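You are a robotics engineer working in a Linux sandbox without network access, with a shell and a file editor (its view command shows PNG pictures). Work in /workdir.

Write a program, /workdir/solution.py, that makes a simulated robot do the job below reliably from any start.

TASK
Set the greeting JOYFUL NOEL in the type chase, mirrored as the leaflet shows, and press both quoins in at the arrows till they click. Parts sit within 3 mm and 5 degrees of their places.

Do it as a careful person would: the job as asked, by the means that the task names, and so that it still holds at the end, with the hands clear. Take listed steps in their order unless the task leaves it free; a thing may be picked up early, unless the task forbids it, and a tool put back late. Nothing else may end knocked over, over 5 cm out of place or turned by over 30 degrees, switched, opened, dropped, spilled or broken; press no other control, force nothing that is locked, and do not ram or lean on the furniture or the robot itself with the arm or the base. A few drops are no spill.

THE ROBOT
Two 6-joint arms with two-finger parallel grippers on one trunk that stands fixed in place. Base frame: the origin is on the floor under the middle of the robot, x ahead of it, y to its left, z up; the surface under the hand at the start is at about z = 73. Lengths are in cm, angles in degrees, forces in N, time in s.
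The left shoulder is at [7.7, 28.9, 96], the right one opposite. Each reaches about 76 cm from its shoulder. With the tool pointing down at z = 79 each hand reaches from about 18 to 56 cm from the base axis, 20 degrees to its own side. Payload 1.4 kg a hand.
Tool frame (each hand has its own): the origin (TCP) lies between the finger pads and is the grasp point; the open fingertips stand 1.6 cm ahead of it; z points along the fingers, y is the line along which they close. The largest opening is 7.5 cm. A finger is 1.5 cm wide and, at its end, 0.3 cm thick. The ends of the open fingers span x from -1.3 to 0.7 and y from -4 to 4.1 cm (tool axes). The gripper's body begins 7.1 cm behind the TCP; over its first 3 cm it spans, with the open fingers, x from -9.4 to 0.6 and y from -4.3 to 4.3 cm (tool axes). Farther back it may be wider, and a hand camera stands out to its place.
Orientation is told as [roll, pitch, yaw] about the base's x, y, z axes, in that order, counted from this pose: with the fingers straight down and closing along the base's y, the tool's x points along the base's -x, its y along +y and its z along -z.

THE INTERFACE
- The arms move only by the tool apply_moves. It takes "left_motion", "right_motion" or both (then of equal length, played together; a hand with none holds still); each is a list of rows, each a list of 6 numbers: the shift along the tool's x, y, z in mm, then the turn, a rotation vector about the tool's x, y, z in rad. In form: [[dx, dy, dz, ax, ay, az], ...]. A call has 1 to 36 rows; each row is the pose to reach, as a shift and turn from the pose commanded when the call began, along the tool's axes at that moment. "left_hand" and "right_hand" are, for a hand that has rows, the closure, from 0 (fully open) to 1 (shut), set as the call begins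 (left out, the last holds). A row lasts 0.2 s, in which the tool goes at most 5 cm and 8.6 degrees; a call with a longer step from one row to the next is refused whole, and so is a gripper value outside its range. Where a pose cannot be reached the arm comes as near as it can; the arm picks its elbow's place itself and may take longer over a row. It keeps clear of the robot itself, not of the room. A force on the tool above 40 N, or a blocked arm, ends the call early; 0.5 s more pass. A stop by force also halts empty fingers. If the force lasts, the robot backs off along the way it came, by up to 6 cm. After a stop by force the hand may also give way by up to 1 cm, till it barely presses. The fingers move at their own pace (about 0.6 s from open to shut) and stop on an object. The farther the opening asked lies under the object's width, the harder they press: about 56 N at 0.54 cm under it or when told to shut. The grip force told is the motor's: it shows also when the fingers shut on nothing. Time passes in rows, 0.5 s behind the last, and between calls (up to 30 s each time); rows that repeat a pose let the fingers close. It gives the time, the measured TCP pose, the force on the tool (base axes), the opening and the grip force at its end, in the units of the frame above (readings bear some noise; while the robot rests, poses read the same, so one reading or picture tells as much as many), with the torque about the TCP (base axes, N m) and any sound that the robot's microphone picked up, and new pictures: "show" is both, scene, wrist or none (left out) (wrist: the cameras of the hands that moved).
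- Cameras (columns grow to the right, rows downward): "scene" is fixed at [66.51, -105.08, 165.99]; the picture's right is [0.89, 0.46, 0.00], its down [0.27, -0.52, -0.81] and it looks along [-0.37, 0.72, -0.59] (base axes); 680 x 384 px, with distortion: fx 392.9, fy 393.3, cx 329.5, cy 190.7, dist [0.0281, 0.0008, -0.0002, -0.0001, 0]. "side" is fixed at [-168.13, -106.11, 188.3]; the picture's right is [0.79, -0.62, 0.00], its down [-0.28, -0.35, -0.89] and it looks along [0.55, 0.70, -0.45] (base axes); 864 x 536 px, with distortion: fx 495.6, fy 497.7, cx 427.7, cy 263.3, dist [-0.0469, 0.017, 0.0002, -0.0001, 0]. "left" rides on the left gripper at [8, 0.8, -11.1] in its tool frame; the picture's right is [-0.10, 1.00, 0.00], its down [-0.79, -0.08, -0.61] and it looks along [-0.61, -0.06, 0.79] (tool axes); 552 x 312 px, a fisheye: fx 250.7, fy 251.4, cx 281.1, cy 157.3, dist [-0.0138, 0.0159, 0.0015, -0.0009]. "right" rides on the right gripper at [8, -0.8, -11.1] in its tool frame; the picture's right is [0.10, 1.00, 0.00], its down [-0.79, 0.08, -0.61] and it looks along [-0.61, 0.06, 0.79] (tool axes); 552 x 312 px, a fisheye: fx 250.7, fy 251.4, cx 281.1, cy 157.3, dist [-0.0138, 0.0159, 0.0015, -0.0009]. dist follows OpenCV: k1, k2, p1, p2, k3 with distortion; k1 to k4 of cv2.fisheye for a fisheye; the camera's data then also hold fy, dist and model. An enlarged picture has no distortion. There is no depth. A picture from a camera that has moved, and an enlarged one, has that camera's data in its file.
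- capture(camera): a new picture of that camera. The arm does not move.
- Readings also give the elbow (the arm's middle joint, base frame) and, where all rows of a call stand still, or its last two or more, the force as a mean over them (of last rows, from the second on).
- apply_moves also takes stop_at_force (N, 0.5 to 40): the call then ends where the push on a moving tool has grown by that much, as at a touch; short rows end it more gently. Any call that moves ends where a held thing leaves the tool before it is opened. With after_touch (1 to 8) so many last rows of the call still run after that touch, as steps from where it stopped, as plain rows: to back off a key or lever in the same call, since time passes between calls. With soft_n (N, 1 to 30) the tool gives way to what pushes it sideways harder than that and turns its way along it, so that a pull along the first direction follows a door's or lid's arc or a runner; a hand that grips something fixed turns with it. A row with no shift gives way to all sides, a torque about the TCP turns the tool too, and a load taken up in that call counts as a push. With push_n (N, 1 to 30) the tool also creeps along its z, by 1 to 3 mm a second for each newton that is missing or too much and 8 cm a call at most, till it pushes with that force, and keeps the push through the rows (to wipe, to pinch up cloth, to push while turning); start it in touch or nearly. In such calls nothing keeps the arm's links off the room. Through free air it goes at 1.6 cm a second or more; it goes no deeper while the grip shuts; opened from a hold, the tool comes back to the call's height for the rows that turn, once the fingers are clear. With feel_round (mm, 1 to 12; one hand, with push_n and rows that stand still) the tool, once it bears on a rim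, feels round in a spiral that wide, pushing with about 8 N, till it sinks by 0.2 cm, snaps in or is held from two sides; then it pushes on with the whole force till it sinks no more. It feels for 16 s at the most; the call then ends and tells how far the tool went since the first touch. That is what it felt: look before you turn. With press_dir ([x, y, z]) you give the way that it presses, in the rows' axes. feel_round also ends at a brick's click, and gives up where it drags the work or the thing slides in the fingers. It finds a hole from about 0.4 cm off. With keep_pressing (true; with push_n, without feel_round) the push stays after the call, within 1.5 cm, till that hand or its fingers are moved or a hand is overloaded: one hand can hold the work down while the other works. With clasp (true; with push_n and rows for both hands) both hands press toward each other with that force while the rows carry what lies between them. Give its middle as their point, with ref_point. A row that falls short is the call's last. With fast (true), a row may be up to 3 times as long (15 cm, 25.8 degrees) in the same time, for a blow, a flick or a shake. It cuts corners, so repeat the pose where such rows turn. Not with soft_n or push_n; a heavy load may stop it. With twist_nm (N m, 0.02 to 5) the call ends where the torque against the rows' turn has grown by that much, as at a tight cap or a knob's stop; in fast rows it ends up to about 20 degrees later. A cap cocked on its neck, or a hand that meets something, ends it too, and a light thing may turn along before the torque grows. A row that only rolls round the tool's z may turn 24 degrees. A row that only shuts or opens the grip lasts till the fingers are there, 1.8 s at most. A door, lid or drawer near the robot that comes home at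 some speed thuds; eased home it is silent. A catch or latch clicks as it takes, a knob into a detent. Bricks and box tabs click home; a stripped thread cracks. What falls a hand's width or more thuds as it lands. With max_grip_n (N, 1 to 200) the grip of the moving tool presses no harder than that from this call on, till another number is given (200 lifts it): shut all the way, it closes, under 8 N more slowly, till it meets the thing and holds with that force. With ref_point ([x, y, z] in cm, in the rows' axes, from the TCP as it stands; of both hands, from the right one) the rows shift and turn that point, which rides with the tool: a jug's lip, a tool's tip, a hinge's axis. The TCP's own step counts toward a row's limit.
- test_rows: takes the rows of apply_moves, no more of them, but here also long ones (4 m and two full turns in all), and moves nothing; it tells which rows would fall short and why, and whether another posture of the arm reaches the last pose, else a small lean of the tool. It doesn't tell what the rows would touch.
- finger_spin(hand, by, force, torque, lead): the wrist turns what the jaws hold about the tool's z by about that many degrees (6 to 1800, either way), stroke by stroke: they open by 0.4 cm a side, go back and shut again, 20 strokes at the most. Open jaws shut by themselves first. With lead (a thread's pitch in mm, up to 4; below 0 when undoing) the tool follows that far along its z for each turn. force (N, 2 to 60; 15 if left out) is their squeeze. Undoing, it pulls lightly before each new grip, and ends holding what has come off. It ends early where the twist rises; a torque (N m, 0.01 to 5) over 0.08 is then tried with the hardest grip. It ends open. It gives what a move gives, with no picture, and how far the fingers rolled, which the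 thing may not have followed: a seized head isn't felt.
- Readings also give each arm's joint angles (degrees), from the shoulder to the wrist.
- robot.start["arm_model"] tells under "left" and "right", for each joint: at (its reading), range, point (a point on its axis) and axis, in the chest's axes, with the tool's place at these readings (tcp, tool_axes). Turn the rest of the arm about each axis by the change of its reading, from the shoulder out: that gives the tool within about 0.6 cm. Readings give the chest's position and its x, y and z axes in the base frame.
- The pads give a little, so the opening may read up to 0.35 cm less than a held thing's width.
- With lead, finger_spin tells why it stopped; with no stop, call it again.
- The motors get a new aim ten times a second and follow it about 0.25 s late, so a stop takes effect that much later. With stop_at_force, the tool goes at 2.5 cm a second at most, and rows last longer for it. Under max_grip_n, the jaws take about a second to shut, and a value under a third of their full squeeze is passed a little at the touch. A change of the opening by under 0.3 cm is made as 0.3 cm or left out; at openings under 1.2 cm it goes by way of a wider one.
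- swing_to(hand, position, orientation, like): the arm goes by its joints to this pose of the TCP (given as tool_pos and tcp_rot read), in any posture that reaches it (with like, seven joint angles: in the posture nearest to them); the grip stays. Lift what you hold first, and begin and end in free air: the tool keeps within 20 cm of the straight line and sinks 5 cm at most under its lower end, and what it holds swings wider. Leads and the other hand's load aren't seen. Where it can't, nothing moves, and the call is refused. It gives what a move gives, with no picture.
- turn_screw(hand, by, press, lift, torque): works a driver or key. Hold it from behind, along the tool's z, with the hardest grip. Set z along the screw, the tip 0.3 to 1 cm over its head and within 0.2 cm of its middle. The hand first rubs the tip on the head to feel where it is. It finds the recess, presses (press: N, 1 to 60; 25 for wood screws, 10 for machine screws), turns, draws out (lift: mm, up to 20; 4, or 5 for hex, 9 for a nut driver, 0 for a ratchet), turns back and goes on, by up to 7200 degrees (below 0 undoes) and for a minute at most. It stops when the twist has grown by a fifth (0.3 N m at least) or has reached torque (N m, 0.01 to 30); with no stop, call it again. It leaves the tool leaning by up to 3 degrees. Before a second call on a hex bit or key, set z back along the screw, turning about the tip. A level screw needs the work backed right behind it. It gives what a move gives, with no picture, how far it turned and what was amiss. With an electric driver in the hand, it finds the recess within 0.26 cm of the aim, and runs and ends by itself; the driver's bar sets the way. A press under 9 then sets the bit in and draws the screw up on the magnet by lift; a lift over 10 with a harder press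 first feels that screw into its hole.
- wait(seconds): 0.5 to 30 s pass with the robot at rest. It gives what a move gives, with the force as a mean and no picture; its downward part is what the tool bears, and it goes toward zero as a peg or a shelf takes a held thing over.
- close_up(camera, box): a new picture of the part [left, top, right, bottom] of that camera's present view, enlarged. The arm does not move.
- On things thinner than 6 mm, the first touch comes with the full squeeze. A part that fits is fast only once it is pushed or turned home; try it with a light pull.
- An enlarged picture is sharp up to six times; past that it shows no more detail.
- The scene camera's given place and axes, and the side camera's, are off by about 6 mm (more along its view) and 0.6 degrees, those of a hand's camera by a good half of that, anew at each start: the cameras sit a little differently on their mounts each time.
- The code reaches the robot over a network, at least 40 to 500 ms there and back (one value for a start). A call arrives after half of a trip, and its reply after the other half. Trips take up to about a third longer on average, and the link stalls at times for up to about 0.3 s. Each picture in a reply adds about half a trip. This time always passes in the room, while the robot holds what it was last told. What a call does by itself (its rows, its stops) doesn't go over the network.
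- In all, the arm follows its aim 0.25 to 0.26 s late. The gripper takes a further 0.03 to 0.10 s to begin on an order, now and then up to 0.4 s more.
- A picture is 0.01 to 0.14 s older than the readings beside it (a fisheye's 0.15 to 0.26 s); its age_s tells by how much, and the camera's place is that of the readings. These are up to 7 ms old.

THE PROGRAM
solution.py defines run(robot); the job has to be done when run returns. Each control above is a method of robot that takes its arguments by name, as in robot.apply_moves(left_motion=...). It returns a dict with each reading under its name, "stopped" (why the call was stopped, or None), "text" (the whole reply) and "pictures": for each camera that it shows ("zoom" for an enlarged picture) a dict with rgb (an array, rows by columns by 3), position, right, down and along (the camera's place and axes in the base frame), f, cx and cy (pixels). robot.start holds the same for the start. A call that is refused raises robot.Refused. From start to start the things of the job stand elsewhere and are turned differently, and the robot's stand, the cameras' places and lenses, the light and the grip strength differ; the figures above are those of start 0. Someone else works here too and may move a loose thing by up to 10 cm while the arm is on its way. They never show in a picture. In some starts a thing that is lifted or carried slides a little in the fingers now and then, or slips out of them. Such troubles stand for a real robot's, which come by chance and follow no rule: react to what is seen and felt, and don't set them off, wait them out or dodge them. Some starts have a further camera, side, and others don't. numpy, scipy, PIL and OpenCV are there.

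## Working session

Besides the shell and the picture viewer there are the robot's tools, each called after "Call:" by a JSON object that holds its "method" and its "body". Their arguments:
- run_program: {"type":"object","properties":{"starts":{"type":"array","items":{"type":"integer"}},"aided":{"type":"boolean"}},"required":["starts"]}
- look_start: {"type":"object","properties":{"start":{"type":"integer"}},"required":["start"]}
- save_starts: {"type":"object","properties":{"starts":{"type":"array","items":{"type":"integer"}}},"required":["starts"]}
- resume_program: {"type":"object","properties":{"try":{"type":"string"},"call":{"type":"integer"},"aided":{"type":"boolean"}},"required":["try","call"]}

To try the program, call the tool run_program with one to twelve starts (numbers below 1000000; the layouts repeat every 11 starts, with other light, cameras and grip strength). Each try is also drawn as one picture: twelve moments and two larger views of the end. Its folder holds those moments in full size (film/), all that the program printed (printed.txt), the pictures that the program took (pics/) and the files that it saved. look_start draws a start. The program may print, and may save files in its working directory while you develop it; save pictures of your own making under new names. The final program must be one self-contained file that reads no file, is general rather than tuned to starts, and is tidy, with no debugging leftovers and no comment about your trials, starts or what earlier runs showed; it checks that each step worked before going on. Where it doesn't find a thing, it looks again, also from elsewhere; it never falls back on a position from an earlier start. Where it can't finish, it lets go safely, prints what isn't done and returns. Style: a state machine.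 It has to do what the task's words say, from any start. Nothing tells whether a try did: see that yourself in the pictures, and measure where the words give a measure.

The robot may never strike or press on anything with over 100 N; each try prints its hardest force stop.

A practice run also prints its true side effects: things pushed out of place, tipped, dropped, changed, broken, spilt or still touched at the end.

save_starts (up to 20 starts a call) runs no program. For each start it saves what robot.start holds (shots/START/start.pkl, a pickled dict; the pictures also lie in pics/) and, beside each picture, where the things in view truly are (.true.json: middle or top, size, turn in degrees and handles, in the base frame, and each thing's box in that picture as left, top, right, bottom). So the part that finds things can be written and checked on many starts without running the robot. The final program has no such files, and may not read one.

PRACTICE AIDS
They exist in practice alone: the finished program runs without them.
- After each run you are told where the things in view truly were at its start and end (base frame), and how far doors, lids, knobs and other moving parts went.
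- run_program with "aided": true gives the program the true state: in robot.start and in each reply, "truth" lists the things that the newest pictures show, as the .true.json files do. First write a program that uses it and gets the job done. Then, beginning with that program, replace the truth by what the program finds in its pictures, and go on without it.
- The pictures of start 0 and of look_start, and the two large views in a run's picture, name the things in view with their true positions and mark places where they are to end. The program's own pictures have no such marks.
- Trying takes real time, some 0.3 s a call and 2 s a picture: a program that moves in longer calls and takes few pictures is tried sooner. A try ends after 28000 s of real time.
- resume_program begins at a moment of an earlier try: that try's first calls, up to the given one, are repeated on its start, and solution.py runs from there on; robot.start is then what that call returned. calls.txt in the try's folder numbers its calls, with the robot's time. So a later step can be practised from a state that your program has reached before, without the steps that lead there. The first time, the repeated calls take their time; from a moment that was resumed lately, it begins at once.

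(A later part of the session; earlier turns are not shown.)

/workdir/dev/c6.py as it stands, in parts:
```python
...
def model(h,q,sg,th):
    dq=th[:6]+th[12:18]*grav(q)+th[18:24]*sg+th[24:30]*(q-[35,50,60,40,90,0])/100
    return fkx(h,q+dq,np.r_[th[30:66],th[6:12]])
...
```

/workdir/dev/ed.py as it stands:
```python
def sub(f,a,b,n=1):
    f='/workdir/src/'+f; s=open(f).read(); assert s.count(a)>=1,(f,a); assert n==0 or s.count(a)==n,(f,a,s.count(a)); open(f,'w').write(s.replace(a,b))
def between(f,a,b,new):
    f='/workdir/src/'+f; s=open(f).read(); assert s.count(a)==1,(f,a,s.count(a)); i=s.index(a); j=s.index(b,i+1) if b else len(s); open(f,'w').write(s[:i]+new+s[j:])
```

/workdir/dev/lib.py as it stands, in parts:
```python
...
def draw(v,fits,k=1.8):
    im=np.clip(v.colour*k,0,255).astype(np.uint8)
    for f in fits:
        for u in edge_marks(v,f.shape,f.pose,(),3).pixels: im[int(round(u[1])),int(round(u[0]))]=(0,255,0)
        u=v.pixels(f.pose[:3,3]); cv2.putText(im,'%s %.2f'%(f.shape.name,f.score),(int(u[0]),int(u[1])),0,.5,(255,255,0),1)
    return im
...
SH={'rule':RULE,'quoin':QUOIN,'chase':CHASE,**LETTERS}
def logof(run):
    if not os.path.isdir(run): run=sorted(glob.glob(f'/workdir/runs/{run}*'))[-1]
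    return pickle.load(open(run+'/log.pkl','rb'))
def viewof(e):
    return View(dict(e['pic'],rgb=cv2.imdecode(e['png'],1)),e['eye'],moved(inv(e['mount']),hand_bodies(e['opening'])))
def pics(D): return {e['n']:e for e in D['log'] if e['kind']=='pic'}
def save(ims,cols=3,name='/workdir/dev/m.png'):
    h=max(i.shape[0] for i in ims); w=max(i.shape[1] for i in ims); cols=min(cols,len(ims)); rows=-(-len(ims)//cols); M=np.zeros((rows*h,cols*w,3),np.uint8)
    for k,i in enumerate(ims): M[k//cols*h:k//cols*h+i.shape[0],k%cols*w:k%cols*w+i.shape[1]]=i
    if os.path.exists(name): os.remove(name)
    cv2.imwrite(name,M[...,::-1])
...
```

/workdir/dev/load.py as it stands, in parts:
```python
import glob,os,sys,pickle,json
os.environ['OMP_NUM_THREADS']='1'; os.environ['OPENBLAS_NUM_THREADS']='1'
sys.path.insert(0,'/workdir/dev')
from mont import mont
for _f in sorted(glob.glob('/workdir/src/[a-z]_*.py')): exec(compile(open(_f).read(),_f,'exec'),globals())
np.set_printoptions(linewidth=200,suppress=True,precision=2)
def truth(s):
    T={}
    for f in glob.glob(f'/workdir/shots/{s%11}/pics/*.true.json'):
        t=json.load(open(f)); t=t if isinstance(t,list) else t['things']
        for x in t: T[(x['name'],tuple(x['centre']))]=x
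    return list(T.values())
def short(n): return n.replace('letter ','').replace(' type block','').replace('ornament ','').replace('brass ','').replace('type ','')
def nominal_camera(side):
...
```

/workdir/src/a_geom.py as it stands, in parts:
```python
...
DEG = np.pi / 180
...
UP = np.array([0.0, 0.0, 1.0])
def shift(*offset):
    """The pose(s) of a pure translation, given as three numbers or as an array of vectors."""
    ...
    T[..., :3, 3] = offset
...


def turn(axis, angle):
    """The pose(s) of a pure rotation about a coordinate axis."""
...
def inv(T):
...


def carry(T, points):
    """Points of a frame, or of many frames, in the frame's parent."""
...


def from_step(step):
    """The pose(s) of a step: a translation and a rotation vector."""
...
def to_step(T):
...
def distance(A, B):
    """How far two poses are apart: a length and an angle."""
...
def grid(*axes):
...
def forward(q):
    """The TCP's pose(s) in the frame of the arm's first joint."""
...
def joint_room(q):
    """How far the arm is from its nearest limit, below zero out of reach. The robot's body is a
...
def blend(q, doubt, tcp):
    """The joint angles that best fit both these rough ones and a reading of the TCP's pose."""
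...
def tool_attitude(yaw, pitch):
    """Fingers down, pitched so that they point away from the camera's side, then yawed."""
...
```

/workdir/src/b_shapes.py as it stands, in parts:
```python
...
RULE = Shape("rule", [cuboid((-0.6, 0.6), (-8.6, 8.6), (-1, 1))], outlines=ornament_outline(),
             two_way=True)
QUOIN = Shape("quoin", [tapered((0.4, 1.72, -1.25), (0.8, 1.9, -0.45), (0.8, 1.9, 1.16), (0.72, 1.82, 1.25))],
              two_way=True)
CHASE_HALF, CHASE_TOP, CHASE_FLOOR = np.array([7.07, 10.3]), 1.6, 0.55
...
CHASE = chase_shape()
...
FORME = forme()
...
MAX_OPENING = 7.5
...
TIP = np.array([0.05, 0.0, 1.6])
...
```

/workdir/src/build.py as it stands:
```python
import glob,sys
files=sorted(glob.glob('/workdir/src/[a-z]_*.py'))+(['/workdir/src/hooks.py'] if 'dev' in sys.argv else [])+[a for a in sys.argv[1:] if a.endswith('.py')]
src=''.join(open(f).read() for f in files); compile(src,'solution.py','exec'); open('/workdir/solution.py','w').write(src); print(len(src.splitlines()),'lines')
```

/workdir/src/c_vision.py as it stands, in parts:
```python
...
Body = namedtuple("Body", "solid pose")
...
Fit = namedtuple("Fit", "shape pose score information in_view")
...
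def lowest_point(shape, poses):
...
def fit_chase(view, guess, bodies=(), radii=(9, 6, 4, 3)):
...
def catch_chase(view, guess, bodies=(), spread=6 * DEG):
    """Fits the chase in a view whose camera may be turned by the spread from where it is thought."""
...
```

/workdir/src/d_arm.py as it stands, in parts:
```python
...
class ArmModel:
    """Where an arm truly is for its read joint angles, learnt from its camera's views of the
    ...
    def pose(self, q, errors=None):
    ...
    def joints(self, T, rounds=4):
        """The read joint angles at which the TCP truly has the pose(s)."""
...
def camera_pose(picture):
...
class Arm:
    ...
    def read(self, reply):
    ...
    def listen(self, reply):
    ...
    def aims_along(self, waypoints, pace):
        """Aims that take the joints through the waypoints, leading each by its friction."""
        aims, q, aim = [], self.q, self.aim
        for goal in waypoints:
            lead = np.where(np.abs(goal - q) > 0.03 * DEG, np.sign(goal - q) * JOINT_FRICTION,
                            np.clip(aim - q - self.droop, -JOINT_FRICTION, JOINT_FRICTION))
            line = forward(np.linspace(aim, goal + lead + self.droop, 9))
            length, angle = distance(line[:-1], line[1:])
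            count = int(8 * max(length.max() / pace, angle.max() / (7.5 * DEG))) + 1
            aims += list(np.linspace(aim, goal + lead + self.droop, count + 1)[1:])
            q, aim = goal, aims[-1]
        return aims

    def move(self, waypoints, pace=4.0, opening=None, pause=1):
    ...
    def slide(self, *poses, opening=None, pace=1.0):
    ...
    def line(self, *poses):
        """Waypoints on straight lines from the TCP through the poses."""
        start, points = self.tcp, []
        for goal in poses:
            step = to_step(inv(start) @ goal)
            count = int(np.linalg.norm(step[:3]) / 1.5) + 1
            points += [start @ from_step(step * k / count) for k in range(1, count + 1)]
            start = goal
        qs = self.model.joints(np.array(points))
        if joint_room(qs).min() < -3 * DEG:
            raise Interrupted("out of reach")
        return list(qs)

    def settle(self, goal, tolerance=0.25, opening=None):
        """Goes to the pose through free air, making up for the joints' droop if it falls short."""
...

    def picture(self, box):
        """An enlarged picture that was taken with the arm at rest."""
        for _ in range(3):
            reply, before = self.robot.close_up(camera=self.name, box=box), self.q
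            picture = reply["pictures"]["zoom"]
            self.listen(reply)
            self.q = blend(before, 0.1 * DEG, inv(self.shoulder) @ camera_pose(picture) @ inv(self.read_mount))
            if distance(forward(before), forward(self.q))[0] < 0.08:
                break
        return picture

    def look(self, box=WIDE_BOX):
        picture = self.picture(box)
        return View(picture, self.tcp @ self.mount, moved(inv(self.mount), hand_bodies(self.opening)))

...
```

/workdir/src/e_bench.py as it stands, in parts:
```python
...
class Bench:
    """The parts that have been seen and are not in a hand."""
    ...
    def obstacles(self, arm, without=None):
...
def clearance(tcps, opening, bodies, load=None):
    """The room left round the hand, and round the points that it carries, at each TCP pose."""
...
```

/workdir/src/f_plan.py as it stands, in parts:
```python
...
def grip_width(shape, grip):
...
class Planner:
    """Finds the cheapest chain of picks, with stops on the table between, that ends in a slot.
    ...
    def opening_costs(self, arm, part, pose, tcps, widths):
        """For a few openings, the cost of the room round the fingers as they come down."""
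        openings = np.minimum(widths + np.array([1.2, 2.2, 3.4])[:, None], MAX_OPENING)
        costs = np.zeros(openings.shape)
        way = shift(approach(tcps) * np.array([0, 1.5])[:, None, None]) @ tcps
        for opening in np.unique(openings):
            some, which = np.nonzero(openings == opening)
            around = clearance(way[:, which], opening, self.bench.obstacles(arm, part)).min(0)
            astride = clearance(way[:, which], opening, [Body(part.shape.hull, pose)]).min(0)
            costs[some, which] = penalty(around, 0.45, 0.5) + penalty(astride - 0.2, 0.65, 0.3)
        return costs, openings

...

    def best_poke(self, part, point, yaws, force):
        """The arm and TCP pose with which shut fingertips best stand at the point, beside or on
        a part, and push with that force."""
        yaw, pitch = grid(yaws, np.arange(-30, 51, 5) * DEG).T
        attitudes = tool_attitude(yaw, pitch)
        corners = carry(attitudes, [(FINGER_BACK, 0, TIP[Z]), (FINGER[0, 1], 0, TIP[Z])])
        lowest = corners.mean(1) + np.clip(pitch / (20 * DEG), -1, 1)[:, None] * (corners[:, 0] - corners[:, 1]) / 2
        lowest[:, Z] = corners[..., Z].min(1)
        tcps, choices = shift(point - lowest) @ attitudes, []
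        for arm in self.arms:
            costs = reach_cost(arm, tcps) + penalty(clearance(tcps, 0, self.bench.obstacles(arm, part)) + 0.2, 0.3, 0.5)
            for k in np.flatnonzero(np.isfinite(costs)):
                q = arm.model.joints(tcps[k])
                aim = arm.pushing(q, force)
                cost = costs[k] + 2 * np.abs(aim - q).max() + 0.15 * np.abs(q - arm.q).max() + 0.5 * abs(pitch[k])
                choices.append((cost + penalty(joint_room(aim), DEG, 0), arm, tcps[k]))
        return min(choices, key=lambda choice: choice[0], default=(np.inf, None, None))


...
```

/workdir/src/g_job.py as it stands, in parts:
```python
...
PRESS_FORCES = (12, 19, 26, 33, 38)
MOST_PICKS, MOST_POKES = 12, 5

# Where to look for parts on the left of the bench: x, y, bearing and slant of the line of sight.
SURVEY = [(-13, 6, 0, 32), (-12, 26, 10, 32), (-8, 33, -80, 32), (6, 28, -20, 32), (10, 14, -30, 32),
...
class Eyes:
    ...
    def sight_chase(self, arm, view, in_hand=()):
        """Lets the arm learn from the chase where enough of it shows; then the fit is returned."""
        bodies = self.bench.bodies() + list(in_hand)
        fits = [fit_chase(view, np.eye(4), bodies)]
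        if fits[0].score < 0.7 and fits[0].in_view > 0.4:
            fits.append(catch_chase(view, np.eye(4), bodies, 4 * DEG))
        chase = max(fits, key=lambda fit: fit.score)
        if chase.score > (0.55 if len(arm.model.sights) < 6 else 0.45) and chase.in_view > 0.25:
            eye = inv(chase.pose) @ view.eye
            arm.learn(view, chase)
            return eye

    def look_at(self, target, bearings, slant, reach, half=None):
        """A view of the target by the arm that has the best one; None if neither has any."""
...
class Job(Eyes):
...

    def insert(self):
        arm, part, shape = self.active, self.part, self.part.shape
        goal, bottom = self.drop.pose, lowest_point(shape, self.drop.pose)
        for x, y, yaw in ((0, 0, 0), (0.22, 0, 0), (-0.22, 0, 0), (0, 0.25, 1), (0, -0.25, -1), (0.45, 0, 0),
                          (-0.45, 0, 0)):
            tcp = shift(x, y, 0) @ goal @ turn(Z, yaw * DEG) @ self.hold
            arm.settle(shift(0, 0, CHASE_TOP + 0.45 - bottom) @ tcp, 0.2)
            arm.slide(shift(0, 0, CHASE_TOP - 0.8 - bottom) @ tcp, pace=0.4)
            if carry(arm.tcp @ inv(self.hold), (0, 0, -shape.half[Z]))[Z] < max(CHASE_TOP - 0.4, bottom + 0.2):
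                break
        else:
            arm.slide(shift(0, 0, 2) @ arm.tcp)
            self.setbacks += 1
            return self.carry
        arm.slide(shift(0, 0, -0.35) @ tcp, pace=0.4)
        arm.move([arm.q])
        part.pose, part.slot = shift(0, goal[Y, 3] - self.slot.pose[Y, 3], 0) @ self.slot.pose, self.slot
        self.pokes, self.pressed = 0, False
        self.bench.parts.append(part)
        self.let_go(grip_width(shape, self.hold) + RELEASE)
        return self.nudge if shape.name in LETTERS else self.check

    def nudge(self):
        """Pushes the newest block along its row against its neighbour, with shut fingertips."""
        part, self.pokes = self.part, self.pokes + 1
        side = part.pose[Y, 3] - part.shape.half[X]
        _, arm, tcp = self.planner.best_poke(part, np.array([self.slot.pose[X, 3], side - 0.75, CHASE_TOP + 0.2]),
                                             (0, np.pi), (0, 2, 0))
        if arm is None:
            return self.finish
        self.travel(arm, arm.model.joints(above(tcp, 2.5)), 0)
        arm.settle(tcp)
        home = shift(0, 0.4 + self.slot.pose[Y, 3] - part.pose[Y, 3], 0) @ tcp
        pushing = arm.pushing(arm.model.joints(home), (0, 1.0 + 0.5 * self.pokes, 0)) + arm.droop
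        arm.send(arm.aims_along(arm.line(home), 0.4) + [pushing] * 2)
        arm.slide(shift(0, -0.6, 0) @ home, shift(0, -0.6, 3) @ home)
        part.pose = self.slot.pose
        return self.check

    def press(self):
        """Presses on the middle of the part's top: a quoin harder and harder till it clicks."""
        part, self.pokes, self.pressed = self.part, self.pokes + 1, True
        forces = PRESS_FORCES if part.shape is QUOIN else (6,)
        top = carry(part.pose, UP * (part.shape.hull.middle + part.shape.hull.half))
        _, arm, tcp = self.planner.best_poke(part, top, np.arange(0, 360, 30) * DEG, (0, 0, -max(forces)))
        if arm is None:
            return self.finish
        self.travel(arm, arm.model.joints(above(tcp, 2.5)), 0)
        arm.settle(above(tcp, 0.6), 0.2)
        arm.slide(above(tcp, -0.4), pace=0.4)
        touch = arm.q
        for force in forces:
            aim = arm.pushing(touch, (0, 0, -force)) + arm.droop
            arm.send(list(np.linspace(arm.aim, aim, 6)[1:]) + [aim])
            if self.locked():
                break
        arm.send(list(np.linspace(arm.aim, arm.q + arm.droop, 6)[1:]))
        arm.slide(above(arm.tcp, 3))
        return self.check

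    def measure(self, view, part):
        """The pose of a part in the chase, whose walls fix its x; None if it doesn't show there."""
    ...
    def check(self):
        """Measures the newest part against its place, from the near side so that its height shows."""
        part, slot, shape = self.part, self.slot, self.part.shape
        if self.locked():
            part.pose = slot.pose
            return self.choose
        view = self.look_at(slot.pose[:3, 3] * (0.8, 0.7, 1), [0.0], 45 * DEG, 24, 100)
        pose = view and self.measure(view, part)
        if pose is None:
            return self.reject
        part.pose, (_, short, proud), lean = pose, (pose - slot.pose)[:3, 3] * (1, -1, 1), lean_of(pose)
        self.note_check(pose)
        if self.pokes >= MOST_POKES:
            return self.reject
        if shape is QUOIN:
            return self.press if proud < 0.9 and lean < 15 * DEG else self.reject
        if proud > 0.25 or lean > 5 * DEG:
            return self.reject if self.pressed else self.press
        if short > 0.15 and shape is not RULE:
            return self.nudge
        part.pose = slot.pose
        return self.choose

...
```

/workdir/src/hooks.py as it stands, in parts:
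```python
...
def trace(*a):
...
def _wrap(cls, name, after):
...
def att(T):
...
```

View /workdir/dev/m.png

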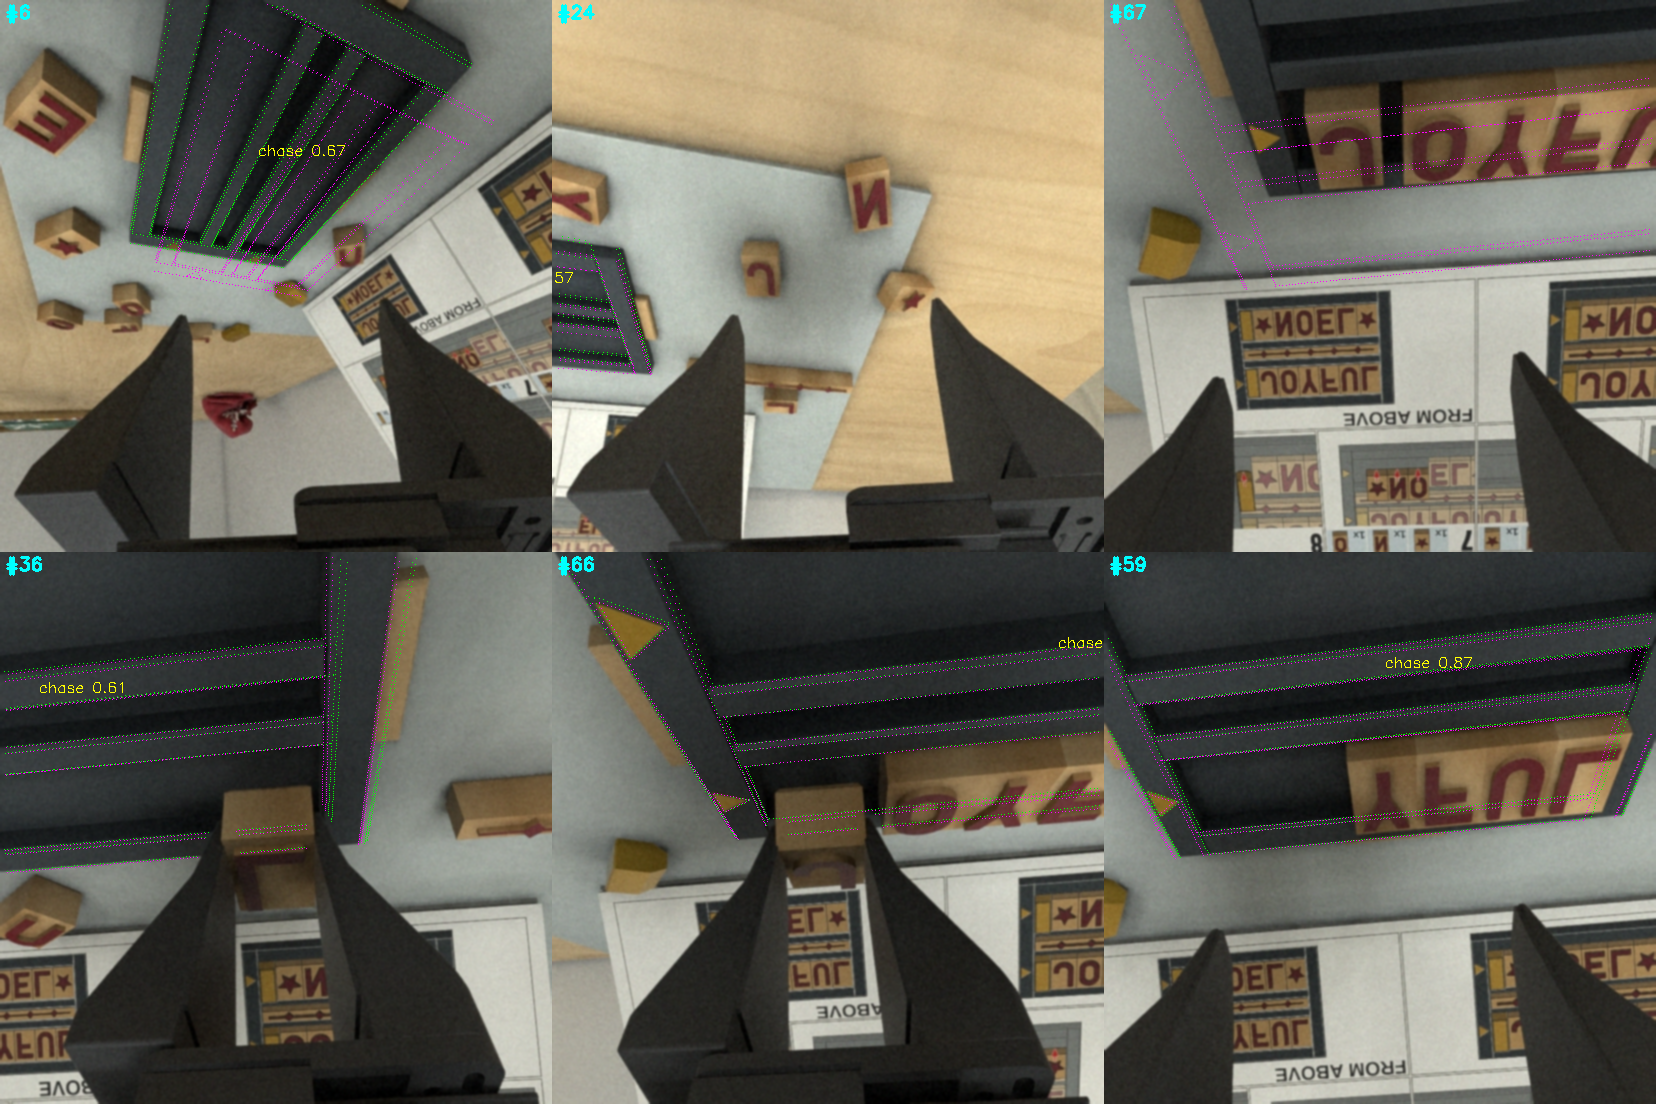

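```bash
cd /workdir; cat > dev/r5.py <<'E'
exec(open('/workdir/dev/lib.py').read())
np.set_printoptions(linewidth=200,suppress=True,precision=2)
for r in sorted(sum([glob.glob(f'runs/{a}*') for a in sys.argv[1:]],[])):
    D=logof(r); L=D['log']; rows=[]
    for i,e in enumerate(L):
        if e['kind']!='pic' or L[i-1]['kind']!='move': continue
        a=D['arms'][e['arm']]; m=ArmModel(a['base']); m.errors=a['errors']; eye=m.pose(e['q'])@a['mount']
        ch=[f for f in e['fits'] if f[0]=='chase']; mv=L[i-1]; prev=next(x for x in L[i-2::-1] if x['kind']=='move')
        extra=mv['t']-prev['t']-.2*len(mv['aims'])
        if ch:
            off=np.linalg.norm(carry(eye@ch[0][1],np.array([0,0,1.6]))-[0,0,1.6]); 
            if off>1: print(r[9:],e['n'],e['arm'],mv['state'],'off %.1f s%.2f'%(off,ch[0][2]),'rows',len(mv['aims']),'extra %.1f'%extra,'dq',(e['q']-mv['q'])/DEG,'age',e['pic']['age_s'])
        rows.append(extra)
    print(r,'extra quantiles',np.quantile(rows,[0,.1,.5,.9]))
E
python dev/r5.py 024 025; grep -n -B2 -A3 "585\." runs/025_start14/calls.txt | cut -c1-200 | head -20
```

```text
runs/024_start0 extra quantiles [0.6  0.64 1.   2.62]
runs/024_start5 extra quantiles [0.6  0.6  0.8  2.98]
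runs/025_start12 extra quantiles [0.9  0.98 1.1  4.02]
start13 31 left search off 2.5 s0.65 rows 10 extra 1.8 dq [-0.    0.06 -0.   -0.08  0.05  0.07] age 0.245
start13 32 left search off 1.6 s0.69 rows 15 extra 1.2 dq [-0.01  0.09  0.02 -0.12  0.08  0.07] age 0.239
start13 39 left search off 1.3 s0.65 rows 13 extra 0.6 dq [-0.01  0.01  0.05 -0.06  0.03  0.02] age 0.259
start13 40 right search off 1.3 s0.66 rows 12 extra 0.5 dq [ 0.02  0.11 -0.12 -0.04  0.03  0.03] age 0.242
runs/025_start13 extra quantiles [0.5  0.52 0.7  2.08]
start14 6 left get_ready off 2.8 s0.67 rows 9 extra 0.8 dq [ 0.05 -0.11  0.09 -0.    0.05  0.01] age 0.209
start14 24 left survey off 6.0 s0.57 rows 12 extra 0.6 dq [-0.05  0.07 -0.05  0.03 -0.02 -0.07] age 0.211
runs/025_start14 extra quantiles [0.6 0.6 0.7 1.5]
runs/025_start15 extra quantiles [0.6  0.6  0.8  3.08]
350-350 582.4 s apply_moves
351-351 583.8 s apply_moves
352:352 585.5 s apply_moves
353:353 585.5 s close_up
354-354 590.1 s apply_moves
355-355 590.1 s close_up
356-356 590.3 s close_up
```

```bash
cd /workdir; cat > dev/r6.py <<'E'
exec(open('/workdir/dev/lib.py').read())
np.set_printoptions(linewidth=200,suppress=True,precision=2)
D=logof(sys.argv[1]); L=D['log']
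for n in map(int,sys.argv[2:]):
    i=next(i for i,e in enumerate(L) if e.get('n')==n); e=L[i]; mv=L[i-1]; prev=next(x for x in L[i-2::-1] if x['kind']=='move' and x['arm']==e['arm'])
    a=D['arms'][e['arm']]; m=ArmModel(a['base']); m.errors=a['errors']; v=viewof(e); path=np.r_[[prev['q']],mv['aims']]; print(n,prev['t'],mv['t'],len(mv['aims'])); print(mv['aims'][-5:]/DEG); print([l for l in mv['text'].splitlines() if not l.startswith(('left_','right_','chest'))])
    bodies=[Body(SH[s].hull,T) for s,T,_,_ in e['parts']]; best=[]
    for s in np.arange(max(len(path)-6,0),len(path)-2.9,.1):
        q=path[int(s)]+(path[int(s)+1]-path[int(s)])*(s%1)+(e['q']-path[-1]); v.eye=m.pose(q)@a['mount']; f=catch_chase(v,np.eye(4),bodies,2*DEG); best.append((f.score,s,to_step(f.pose)*[10,10,10,57,57,57]))
    for b in sorted(best,key=lambda b:-b[0])[:6]: print('  s%.2f row %.1f of %d'%(b[0],b[1],len(path)-1),b[2])
E
python dev/r6.py 025_start14 67 6
```

```text
67 583.8 585.5 5
[[-38.37  62.94  44.19  40.33 -19.53 -35.24]
 [-39.1   54.52  55.81  36.52 -20.53 -35.57]
 [-39.82  46.1   67.43  32.7  -21.53 -35.89]
 [-39.82  46.1   67.43  32.7  -21.53 -35.89]
 [-39.82  46.1   67.43  32.7  -21.53 -35.89]]
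['time: 585.5', "left joints allow a turn about the tool's z of: [160.0, -80.0]"]
  s0.53 row 2.0 of 5 [-8.47 11.9   1.9   5.03  1.52  2.23]
  s0.51 row 2.2 of 5 [-2.3  10.38 -4.96  1.5   0.25 -0.88]
  s0.49 row 2.3 of 5 [-8.59 12.83  1.8   0.27  1.78 -2.01]
  s0.48 row 2.4 of 5 [-6.25 11.76 -0.43 -0.92  0.07 -2.99]
  s0.47 row 2.1 of 5 [-0.17  9.04 -7.01  2.03 -0.83 -0.45]
  s0.45 row 1.9 of 5 [-8.37 11.   -0.08 -0.47  5.56 -2.83]
6 25.9 28.5 9
[[-23.57  37.89  78.    34.25  13.71  18.37]
 [-22.05  32.83  87.28  28.27  17.36  25.4 ]
 [-20.53  27.77  96.57  22.3   21.    32.43]
 [-20.53  27.77  96.57  22.3   21.    32.43]
 [-20.53  27.77  96.57  22.3   21.    32.43]]
['time: 28.5', "left joints allow a turn about the tool's z of: [80.0, -150.0]"]
  s0.44 row 5.7 of 9 [13.46 -6.02 -0.83 -1.88 -9.16  2.19]
  s0.43 row 5.9 of 9 [11.37 -5.41  0.7  -2.41 -9.29  0.9 ]
  s0.42 row 6.7 of 9 [-5.24 -9.14  1.97 -3.04  1.47 -0.67]
  s0.42 row 7.0 of 9 [-9.36 -4.58  3.39 -0.42  1.89 -0.76]
  s0.41 row 5.8 of 9 [11.66 -5.42  1.2  -1.82 -8.47  1.84]
  s0.40 row 6.2 of 9 [  3.6    9.1  -16.06   2.69  -5.84   4.52]
```

```bash
cd /workdir; cat > dev/r7.py <<'E'
exec(open('/workdir/dev/lib.py').read())
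np.set_printoptions(linewidth=200,suppress=True,precision=2)
D=logof(sys.argv[1]); P=pics(D); ims=[]
for n in map(int,sys.argv[2:]):
    e=P[n]; a=D['arms'][e['arm']]; m=ArmModel(a['base']); m.errors=a['errors']; v=viewof(e); v.eye=m.pose(e['q'])@a['mount']
    bodies=[Body(SH[s].hull,T) for s,T,_,_ in e['parts']]
    ch=[f for f in e['fits'] if f[0]=='chase']
    if ch: f=Fit(CHASE,v.eye@ch[0][1],ch[0][2],0,0)
    else:
        f=max((catch_chase(v,shift(x,y,z),[Body(b.solid,shift(x,y,z)@b.pose) for b in bodies],3*DEG) for x in (-5,-4,-3,-2) for y in (0,1,2) for z in (0,-1.5,1.5)),key=lambda f:f.score)
    tcp=inv(f.pose)@v.eye@inv(a['mount']); print(n,'%.2f'%f.score,'q',e['q']/DEG,'dq',(m.joints(tcp)-e['q'])/DEG,'cam step',to_step(inv(v.eye)@inv(f.pose)@v.eye)*[10,10,10,57,57,57]); ims.append(draw(v,[f]))
save(ims)
E
python dev/r7.py 025_start14 67 6 68;python dev/r7.py 025_start13 31 32 39 40
```

```text
67 0.80 q [-39.51  47.65  65.91  33.67 -21.17 -35.79] dq [ 0.14 -0.13 -3.6  -0.69  0.04  0.41] cam step [-6.27 19.21  7.71 -3.64 -0.76 -2.16]
6 0.67 q [-20.87  27.99  96.01  22.4   20.71  32.2 ] dq [ 0.01 -0.43 -1.86 -0.85 -0.02 -0.26] cam step [ 7.88 11.76  4.82 -2.27  0.94  1.87]
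68 0.62 q [ -13.15   67.07   43.53   55.6    33.23 -107.15] dq [-0.52 -3.48  6.19 -4.34 -1.26 -0.59] cam step [ 6.14 -4.06 -1.81 -0.95 -1.47 -0.19]
31 0.65 q [-62.31  50.06  53.92  57.44 -14.21 -45.6 ] dq [ 1.28 -2.14  8.76 -9.34 -0.67  3.43] cam step [ 13.29 -18.09  18.61  -2.38  -1.29   0.81]
32 0.69 q [-10.31 -11.85 137.95  28.61  -1.18 -10.42] dq [-0.15  3.5   1.22 -6.24  0.63  0.54] cam step [ -1.84 -10.25  18.25  -1.43  -0.97  -0.05]
39 0.65 q [ -7.42   5.16 128.29  11.32  -1.04  -7.02] dq [ 2.38 -1.28  0.16  1.5   2.51  2.21] cam step [12.33  3.09 -5.55  0.5  -1.09 -0.55]
40 0.66 q [  0.7    6.62 127.41  12.66  -0.14  -0.99] dq [ 2.47  0.59  1.32 -2.87  2.62  2.7 ] cam step [13.87 -6.35  4.15 -0.89 -1.4  -0.22]
```

View /workdir/dev/m.png

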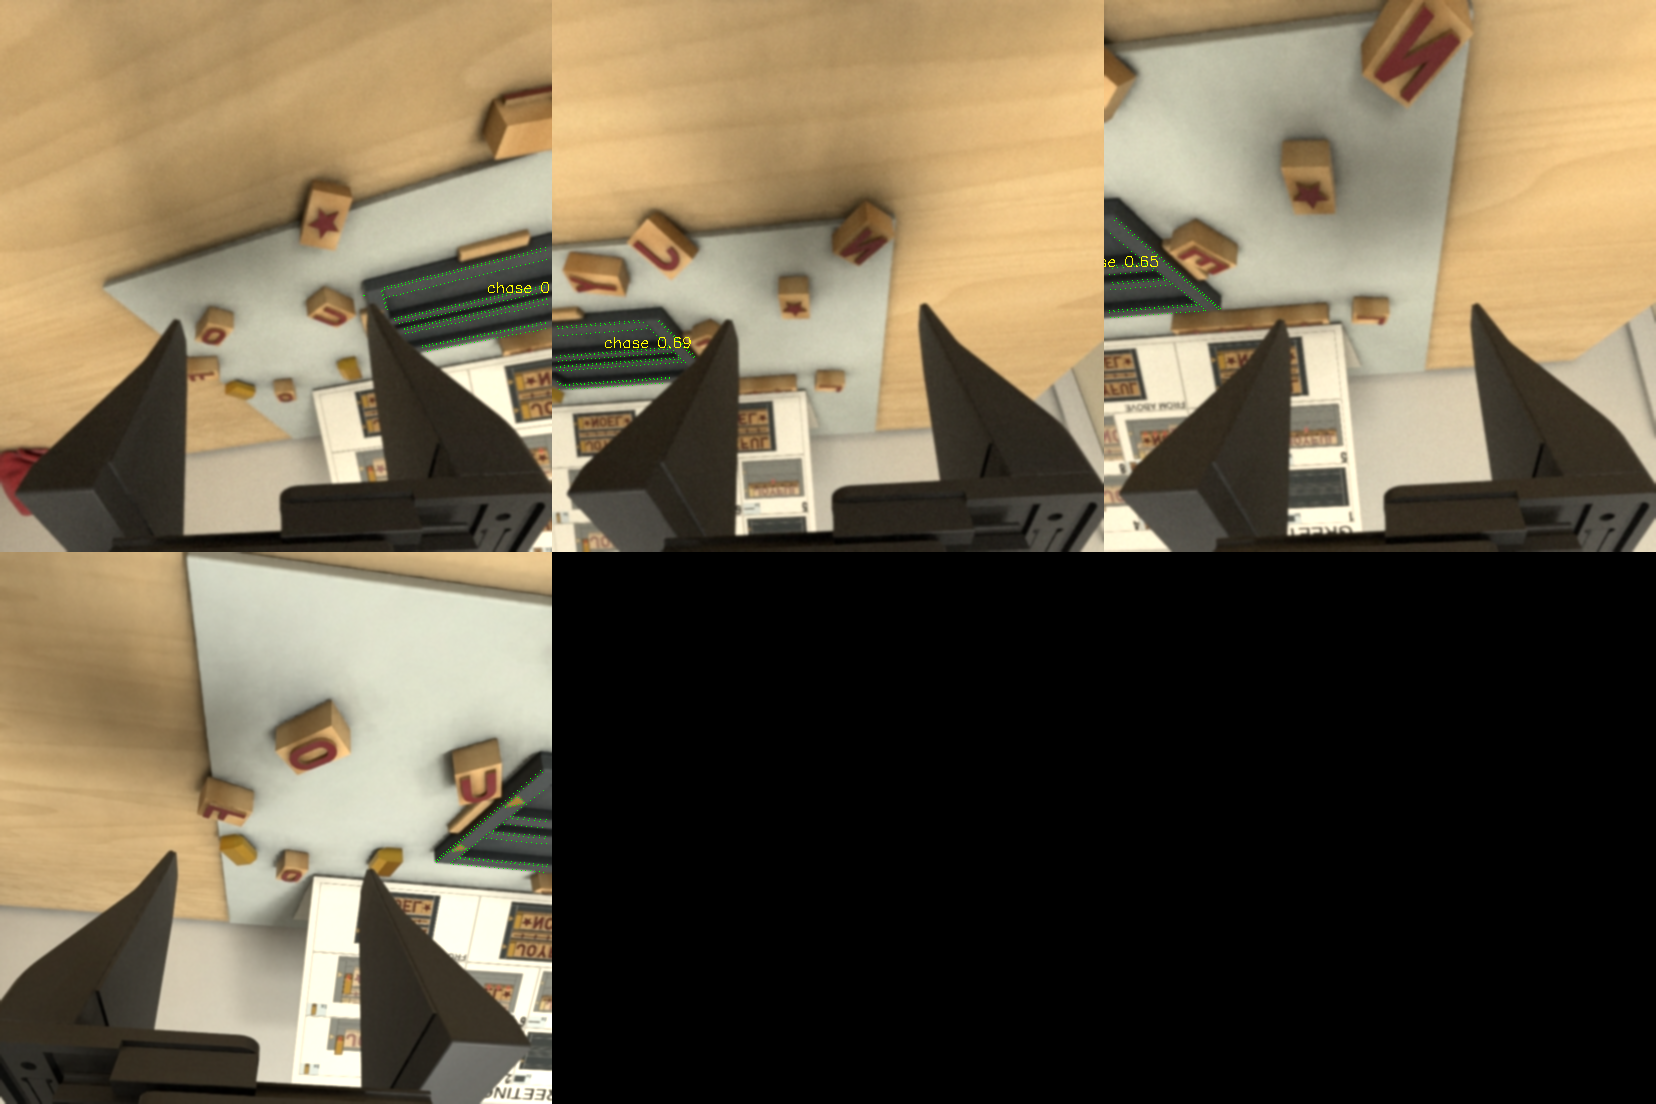

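```bash
cd /workdir; cp -r src src_bak3; cat dev/ed.py; cat > dev/e1.py <<'E'
exec(open('/workdir/dev/ed.py').read())
between('d_arm.py','    def picture(self, box):','    def look(self','''    def picture(self, box):
        """An enlarged picture. Pictures are older than the readings, so the arm first has to rest."""
        for _ in range(4):
            before = self.q
            self.read(self.robot.wait(seconds=0.5))
            if distance(forward(before), forward(self.q))[0] < 0.3:
                break
        reply = self.robot.close_up(camera=self.name, box=box)
        picture = reply["pictures"]["zoom"]
        self.listen(reply)
        self.q = blend(self.q, 0.1 * DEG, inv(self.shoulder) @ camera_pose(picture) @ inv(self.read_mount))
        return picture

''')
sub('d_arm.py','joint_room(qs).min() < -3 * DEG','joint_room(qs).min() < -8 * DEG')
sub('d_arm.py','angle.max() / (7.5 * DEG))','angle.max() / min(5 * pace, 7.5) / DEG)')
sub('g_job.py','''        if fits[0].score < 0.7 and fits[0].in_view > 0.4:
            fits.append(catch_chase(view, np.eye(4), bodies, 4 * DEG))
''','''        if fits[0].score < 0.75 and fits[0].in_view > 0.25:
            fits += [fit_chase(view, shift(0, y, 0), bodies) for y in (-0.7, 0.7)]
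        if fits[0].score < 0.7 and fits[0].in_view > 0.4:
            fits.append(catch_chase(view, np.eye(4), bodies, 4 * DEG))
''')
between('g_job.py','    def insert(self):','        part.pose, part.slot = shift(0, goal','''    def insert(self):
        """Lowers the part into its channel, trying a little to the side where it doesn't sink."""
        arm, part, shape, goal = self.active, self.part, self.part.shape, self.drop.pose
        sunk = max(CHASE_TOP - 0.55, lowest_point(shape, goal) + 0.25)
        for x, y, yaw in HOPS:
            over, *down = self.planner.way_in(arm, self.hold, shift(x, y, 0) @ goal @ turn(Z, yaw * DEG))
            arm.settle(over, 0.2)
            arm.slide(*down, pace=0.4)
            if carry(arm.tcp @ inv(self.hold), -UP * shape.half)[Z] < sunk:
                break
            arm.slide(shift(0, 0, 0.8) @ arm.tcp)
        else:
            arm.slide(shift(0, 0, 1.5) @ arm.tcp)
            self.setbacks += 1
            return self.carry
        arm.move([arm.q])
''')
sub('g_job.py','MOST_PICKS, MOST_POKES = 12, 5\n','''MOST_PICKS, MOST_POKES = 12, 5
HOPS = ((0, 0, 0), (-0.22, 0, 0), (0.22, 0, 0), (0, 0.25, 1), (0, -0.25, -1), (-0.45, 0, 0), (0.45, 0, 0))
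''')
sub('f_plan.py','''    def best_poke(self, part, point, yaws, force):''','''    def way_in(self, arm, hold, goal):
        """TCP poses that lead the held part from over its channel to just past the goal. Its place
        is least sure along the camera's line of sight, so where the channel has a wall that way,
        one lower edge is dipped in first and slid up to the wall, and the part is righted there."""
        shape, tcp = self.slot.shape, goal @ hold
        on_rim = shift(0, 0, CHASE_TOP - lowest_point(shape, goal)) @ goal
        sight = np.cross(tcp[:3, Y].round(), UP)
        ways = sorted((sight, -sight), key=lambda way: -way @ tcp[:3, Z])
        for way in ways if shape is RULE or shape is not QUOIN and sight[X] else ():
            half = np.abs(way @ goal[:3, :3]) @ shape.half
            edge = shift(on_rim[:3, 3] + half * way - shape.half * UP)
            tilt = from_step(np.r_[0, 0, 0, np.cross(UP, way) * (0.3 / half + 1.5 * DEG)])
            steps = np.outer((-0.55, -0.55, 0.45, 0.45, 0.15), way) + np.outer((0.45, -0.5, -0.5, -0.5, -0.35), UP)
            tcps = shift(steps) @ np.array([edge @ tilt @ inv(edge) @ on_rim] * 3 + [on_rim, goal]) @ hold
            room = clearance(tcps[:3], grip_width(shape, hold), self.bench.obstacles(arm))
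            if room.min() > -0.1 and joint_room(arm.model.joints(tcps)).min() > -2 * DEG:
                return tcps
        return shift(np.outer((0.45, -0.35), UP)) @ np.array([on_rim, goal]) @ hold

    def best_poke(self, part, point, force):''')
sub('f_plan.py','grid(yaws, np.arange(-30, 51, 5) * DEG).T\n        attitudes = tool_attitude(yaw, pitch)\n        corners','grid((0, 180), np.arange(-30, 51, 5)).T * DEG\n        attitudes = tool_attitude(yaw, pitch)\n        corners')
sub('g_job.py','''        _, arm, tcp = self.planner.best_poke(part, np.array([self.slot.pose[X, 3], side - 0.75, CHASE_TOP + 0.2]),
                                             (0, np.pi), (0, 2, 0))
''','''        point = np.array([self.slot.pose[X, 3], side - 0.75, CHASE_TOP + 0.2])
        _, arm, tcp = self.planner.best_poke(part, point, (0, 2, 0))
''')
sub('g_job.py','''        _, arm, tcp = self.planner.best_poke(part, top, np.arange(0, 360, 30) * DEG, (0, 0, -max(forces)))
''','''        top[Y] += (0, -0.2, 0.2)[(self.pokes - 1) % 3]
        _, arm, tcp = self.planner.best_poke(part, top, (0, 0, -max(forces)))
''')
sub('g_job.py','''        view = self.look_at(slot.pose[:3, 3] * (0.8, 0.7, 1), [0.0], 45 * DEG, 24, 100)
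        pose = view and self.measure(view, part)
        if pose is None:
            return self.reject
''','''        for bearing in (0, 25, -25):
            view = self.look_at(slot.pose[:3, 3] * (0.8, 0.7, 1), [bearing * DEG], 45 * DEG, 24, 100)
            pose = view and self.measure(view, part)
            if pose is not None:
                break
        else:
            return self.reject
''')
sub('f_plan.py','''        openings = np.minimum(widths + np.array([1.2, 2.2, 3.4])[:, None], MAX_OPENING)''','''        openings = np.minimum(widths + np.array([0.7, 1.2, 2.2, 3.4])[:, None], MAX_OPENING)''')
E
python dev/e1.py && grep -n "astride" src/f_plan.py
```

```text
def sub(f,a,b,n=1):
    f='/workdir/src/'+f; s=open(f).read(); assert s.count(a)>=1,(f,a); assert n==0 or s.count(a)==n,(f,a,s.count(a)); open(f,'w').write(s.replace(a,b))
def between(f,a,b,new):
    f='/workdir/src/'+f; s=open(f).read(); assert s.count(a)==1,(f,a,s.count(a)); i=s.index(a); j=s.index(b,i+1) if b else len(s); open(f,'w').write(s[:i]+new+s[j:])
193:            astride = clearance(way[:, which], opening, [Body(part.shape.hull, pose)]).min(0)
194:            costs[some, which] = penalty(around, 0.45, 0.5) + penalty(astride - 0.2, 0.65, 0.3)
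```

```bash
cd /workdir; python - <<'E'
exec(open('/workdir/dev/ed.py').read())
sub('f_plan.py','np.array([0.7, 1.2, 2.2, 3.4])','np.array([1.2, 2.2, 3.4])')
E
cat >> src/hooks.py <<'E'
def _way(pl, r, arm, hold, goal): trace('   way', len(r), att(r[0]))
_wrap(Planner, 'way_in', _way)
E
python src/build.py dev && cat dev/p1.py | head -40; python - <<'E'
exec(open('/workdir/dev/lib.py').read())
D=logof('025_start14')
class A: pass
arms=[]
for n,a in D['arms'].items():
    x=A(); x.name=n; x.model=ArmModel(a['base']); x.model.errors=a['errors']; x.shunned=[]; arms.append(x)
b=Bench(); P=Planner(arms,b)
for slot in (FORME[3],FORME[7],FORME[10]):
  P.slot=slot
  for arm in arms:
    for pitch in (10,30,45):
        goal=slot.pose; tcp=shift(goal[:3,3]+(-.5,0,0))@tool_attitude((90 if slot.shape is RULE else 0)*DEG,pitch*DEG)@shift(-TIP); hold=inv(goal)@tcp
        w=P.way_in(arm,hold,goal); print(slot.shape.name,arm.name,pitch,'room %.0f'%(joint_room(arm.model.joints(tcp))/DEG),len(w),(w@inv(hold))[:,:3,3].round(2).tolist(),(w[0]@inv(hold))[:3,Z].round(2))
E
```

```text
2014 lines
exec(open('/workdir/dev/lib.py').read())
from multiprocessing import Pool
S={'rule':RULE,'quoin':QUOIN,**LETTERS}
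def world(s):
    V,M,D=views(rundir(s))
    class R: start=pickle.load(open(f'/workdir/shots/{s}/start.pkl','rb'))
    j=Job(R)
    for a in j.arms: a.model,a.mount=M[a.name]
    A=[d for d in pickle.load(open('dev/ev2.pkl','rb')) if d['s']==s and d['ok']]
    for t in truths(s):
        L=[d for d in A if np.allclose(d['t'][1],t[1])]
        if L: d=max(L,key=lambda d:d['score']*min(d['px'],25)); j.bench.parts.append(Part(S[d['n']],d['pose'],1))
        else: j.bench.parts.append(Part(S[t[0]],shift(t[1])@turn(Z,(t[2] if abs(t[2])<90 else t[2]-180)*DEG)@ON_SIDES[1]@shift(0,0,-.15),1))
    return j
def att(T):
    return '(%.0f,%.0f y%.0f p%.0f r%.0f)'%(*T[:2,3],np.degrees(np.arctan2(-T[0,1],T[1,1])),np.degrees(np.arctan2(-T[2,0],-T[2,2])),np.degrees(np.arcsin(T[2,1])))
def one(s):
    cv2.setNumThreads(1); j=world(s); P=Planner(j.arms,j.bench); out=[]; t0=time.time(); n=0
    for slot in FORME:
        msg=slot.shape.name+':'; P.aim(slot)
        for k in range(4):
            pk=min([P.best_pick(p) for p in j.bench.parts if p.shape is slot.shape and p.slot is None],key=lambda p:p.cost)
            if not np.isfinite(pk.cost): msg+=' NOPICK'; part=pk.part; break
            part=pk.part; j.bench.parts.remove(part); d=P.best_drop(pk.arm,pk.hold); n+=1
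            msg+=' %s%.1f %s%s'%(pk.arm.name[0],pk.cost,att(part.pose@pk.grip),'SKEW' if distance(pk.grip,pk.hold)[1]>.01 else '')
            j.bench.parts.append(part)
            if d.pose is None: msg+=' NODROP'; break
            msg+='>'+att(d.pose@pk.hold)
            if d.into_slot: msg+=' IN h%.2f tip%.2f'%(d.pose[2,3]-slot.pose[2,3],carry(pk.hold,TIP)[2]); break
            ax=d.pose[:3,np.abs(d.pose[2,:3]).argmax()]; part.pose=frame(Rotation.from_rotvec(np.cross(ax*np.sign(ax[2]),UP)*1.004).as_matrix()@d.pose[:3,:3],d.pose[:3,3])
        part.pose=slot.pose; part.slot=slot; out.append(msg)
    return s,n,time.time()-t0,out
if __name__=='__main__':
  for s,n,t,out in Pool(2).map(one,[int(a) for a in sys.argv[2:]] or range(11)):
    print('start',s,n,'picks %.0fs'%t)
    for m in out:
        if sys.argv[1]=='all' or any(k in m for k in sys.argv[1].split(',')): print('  ',m)
Y left 10 room -17 2 [[3.66, -0.41, 3.05], [3.66, -0.41, 1.2]] [-0.  0.  1.]
Y left 30 room 29 5 [[3.99, -0.41, 3.38], [3.99, -0.41, 2.43], [2.99, -0.41, 2.43], [3.21, -0.41, 2.1], [3.51, -0.41, 1.2]] [-0.18  0.    0.98]
Y left 45 room 53 5 [[3.33, -0.41, 3.38], [3.33, -0.41, 2.43], [4.33, -0.41, 2.43], [4.11, -0.41, 2.1], [3.81, -0.41, 1.2]] [0.18 0.   0.98]
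Y right 10 room -17 2 [[3.66, -0.41, 3.05], [3.66, -0.41, 1.2]] [-0.  0.  1.]
Y right 30 room -17 2 [[3.66, -0.41, 3.05], [3.66, -0.41, 1.2]] [0. 0. 1.]
Y right 45 room 26 5 [[3.99, -0.41, 3.38], [3.99, -0.41, 2.43], [2.99, -0.41, 2.43], [3.21, -0.41, 2.1], [3.51, -0.41, 1.2]] [-0.18  0.    0.98]
rule left 10 room -17 2 [[0.0, 0.0, 3.05], [0.0, 0.0, 1.2]] [-0. -0.  1.]
rule left 30 room -22 2 [[0.0, -0.0, 3.05], [0.0, -0.0, 1.2]] [-0.  0.  1.]
rule left 45 room -31 2 [[0.0, 0.0, 3.05], [0.0, 0.0, 1.2]] [0. 0. 1.]
rule right 10 room -17 2 [[0.0, 0.0, 3.05], [0.0, 0.0, 1.2]] [-0. -0.  1.]
rule right 30 room -17 2 [[0.0, -0.0, 3.05], [0.0, -0.0, 1.2]] [-0.  0.  1.]
rule right 45 room 14 5 [[0.0, -0.47, 3.57], [0.0, -0.47, 2.62], [0.0, 0.53, 2.62], [0.0, 0.45, 2.1], [0.0, 0.15, 1.2]] [0.   0.06 1.  ]
E left 10 room 27 5 [[-3.33, 2.19, 3.38], [-3.33, 2.19, 2.43], [-4.33, 2.19, 2.43], [-4.11, 2.19, 2.1], [-3.81, 2.19, 1.2]] [-0.18  0.    0.98]
E left 30 room 56 5 [[-3.99, 2.19, 3.38], [-3.99, 2.19, 2.43], [-2.99, 2.19, 2.43], [-3.21, 2.19, 2.1], [-3.51, 2.19, 1.2]] [0.18 0.   0.98]
E left 45 room 39 5 [[-3.99, 2.19, 3.38], [-3.99, 2.19, 2.43], [-2.99, 2.19, 2.43], [-3.21, 2.19, 2.1], [-3.51, 2.19, 1.2]] [0.18 0.   0.98]
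E right 10 room -17 2 [[-3.66, 2.19, 3.05], [-3.66, 2.19, 1.2]] [-0.  0.  1.]
E right 30 room 18 5 [[-3.33, 2.19, 3.38], [-3.33, 2.19, 2.43], [-4.33, 2.19, 2.43], [-4.11, 2.19, 2.1], [-3.81, 2.19, 1.2]] [-0.18  0.    0.98]
E right 45 room 44 5 [[-3.99, 2.19, 3.38], [-3.99, 2.19, 2.43], [-2.99, 2.19, 2.43], [-3.21, 2.19, 2.1], [-3.51, 2.19, 1.2]] [0.18 0.   0.98]
```

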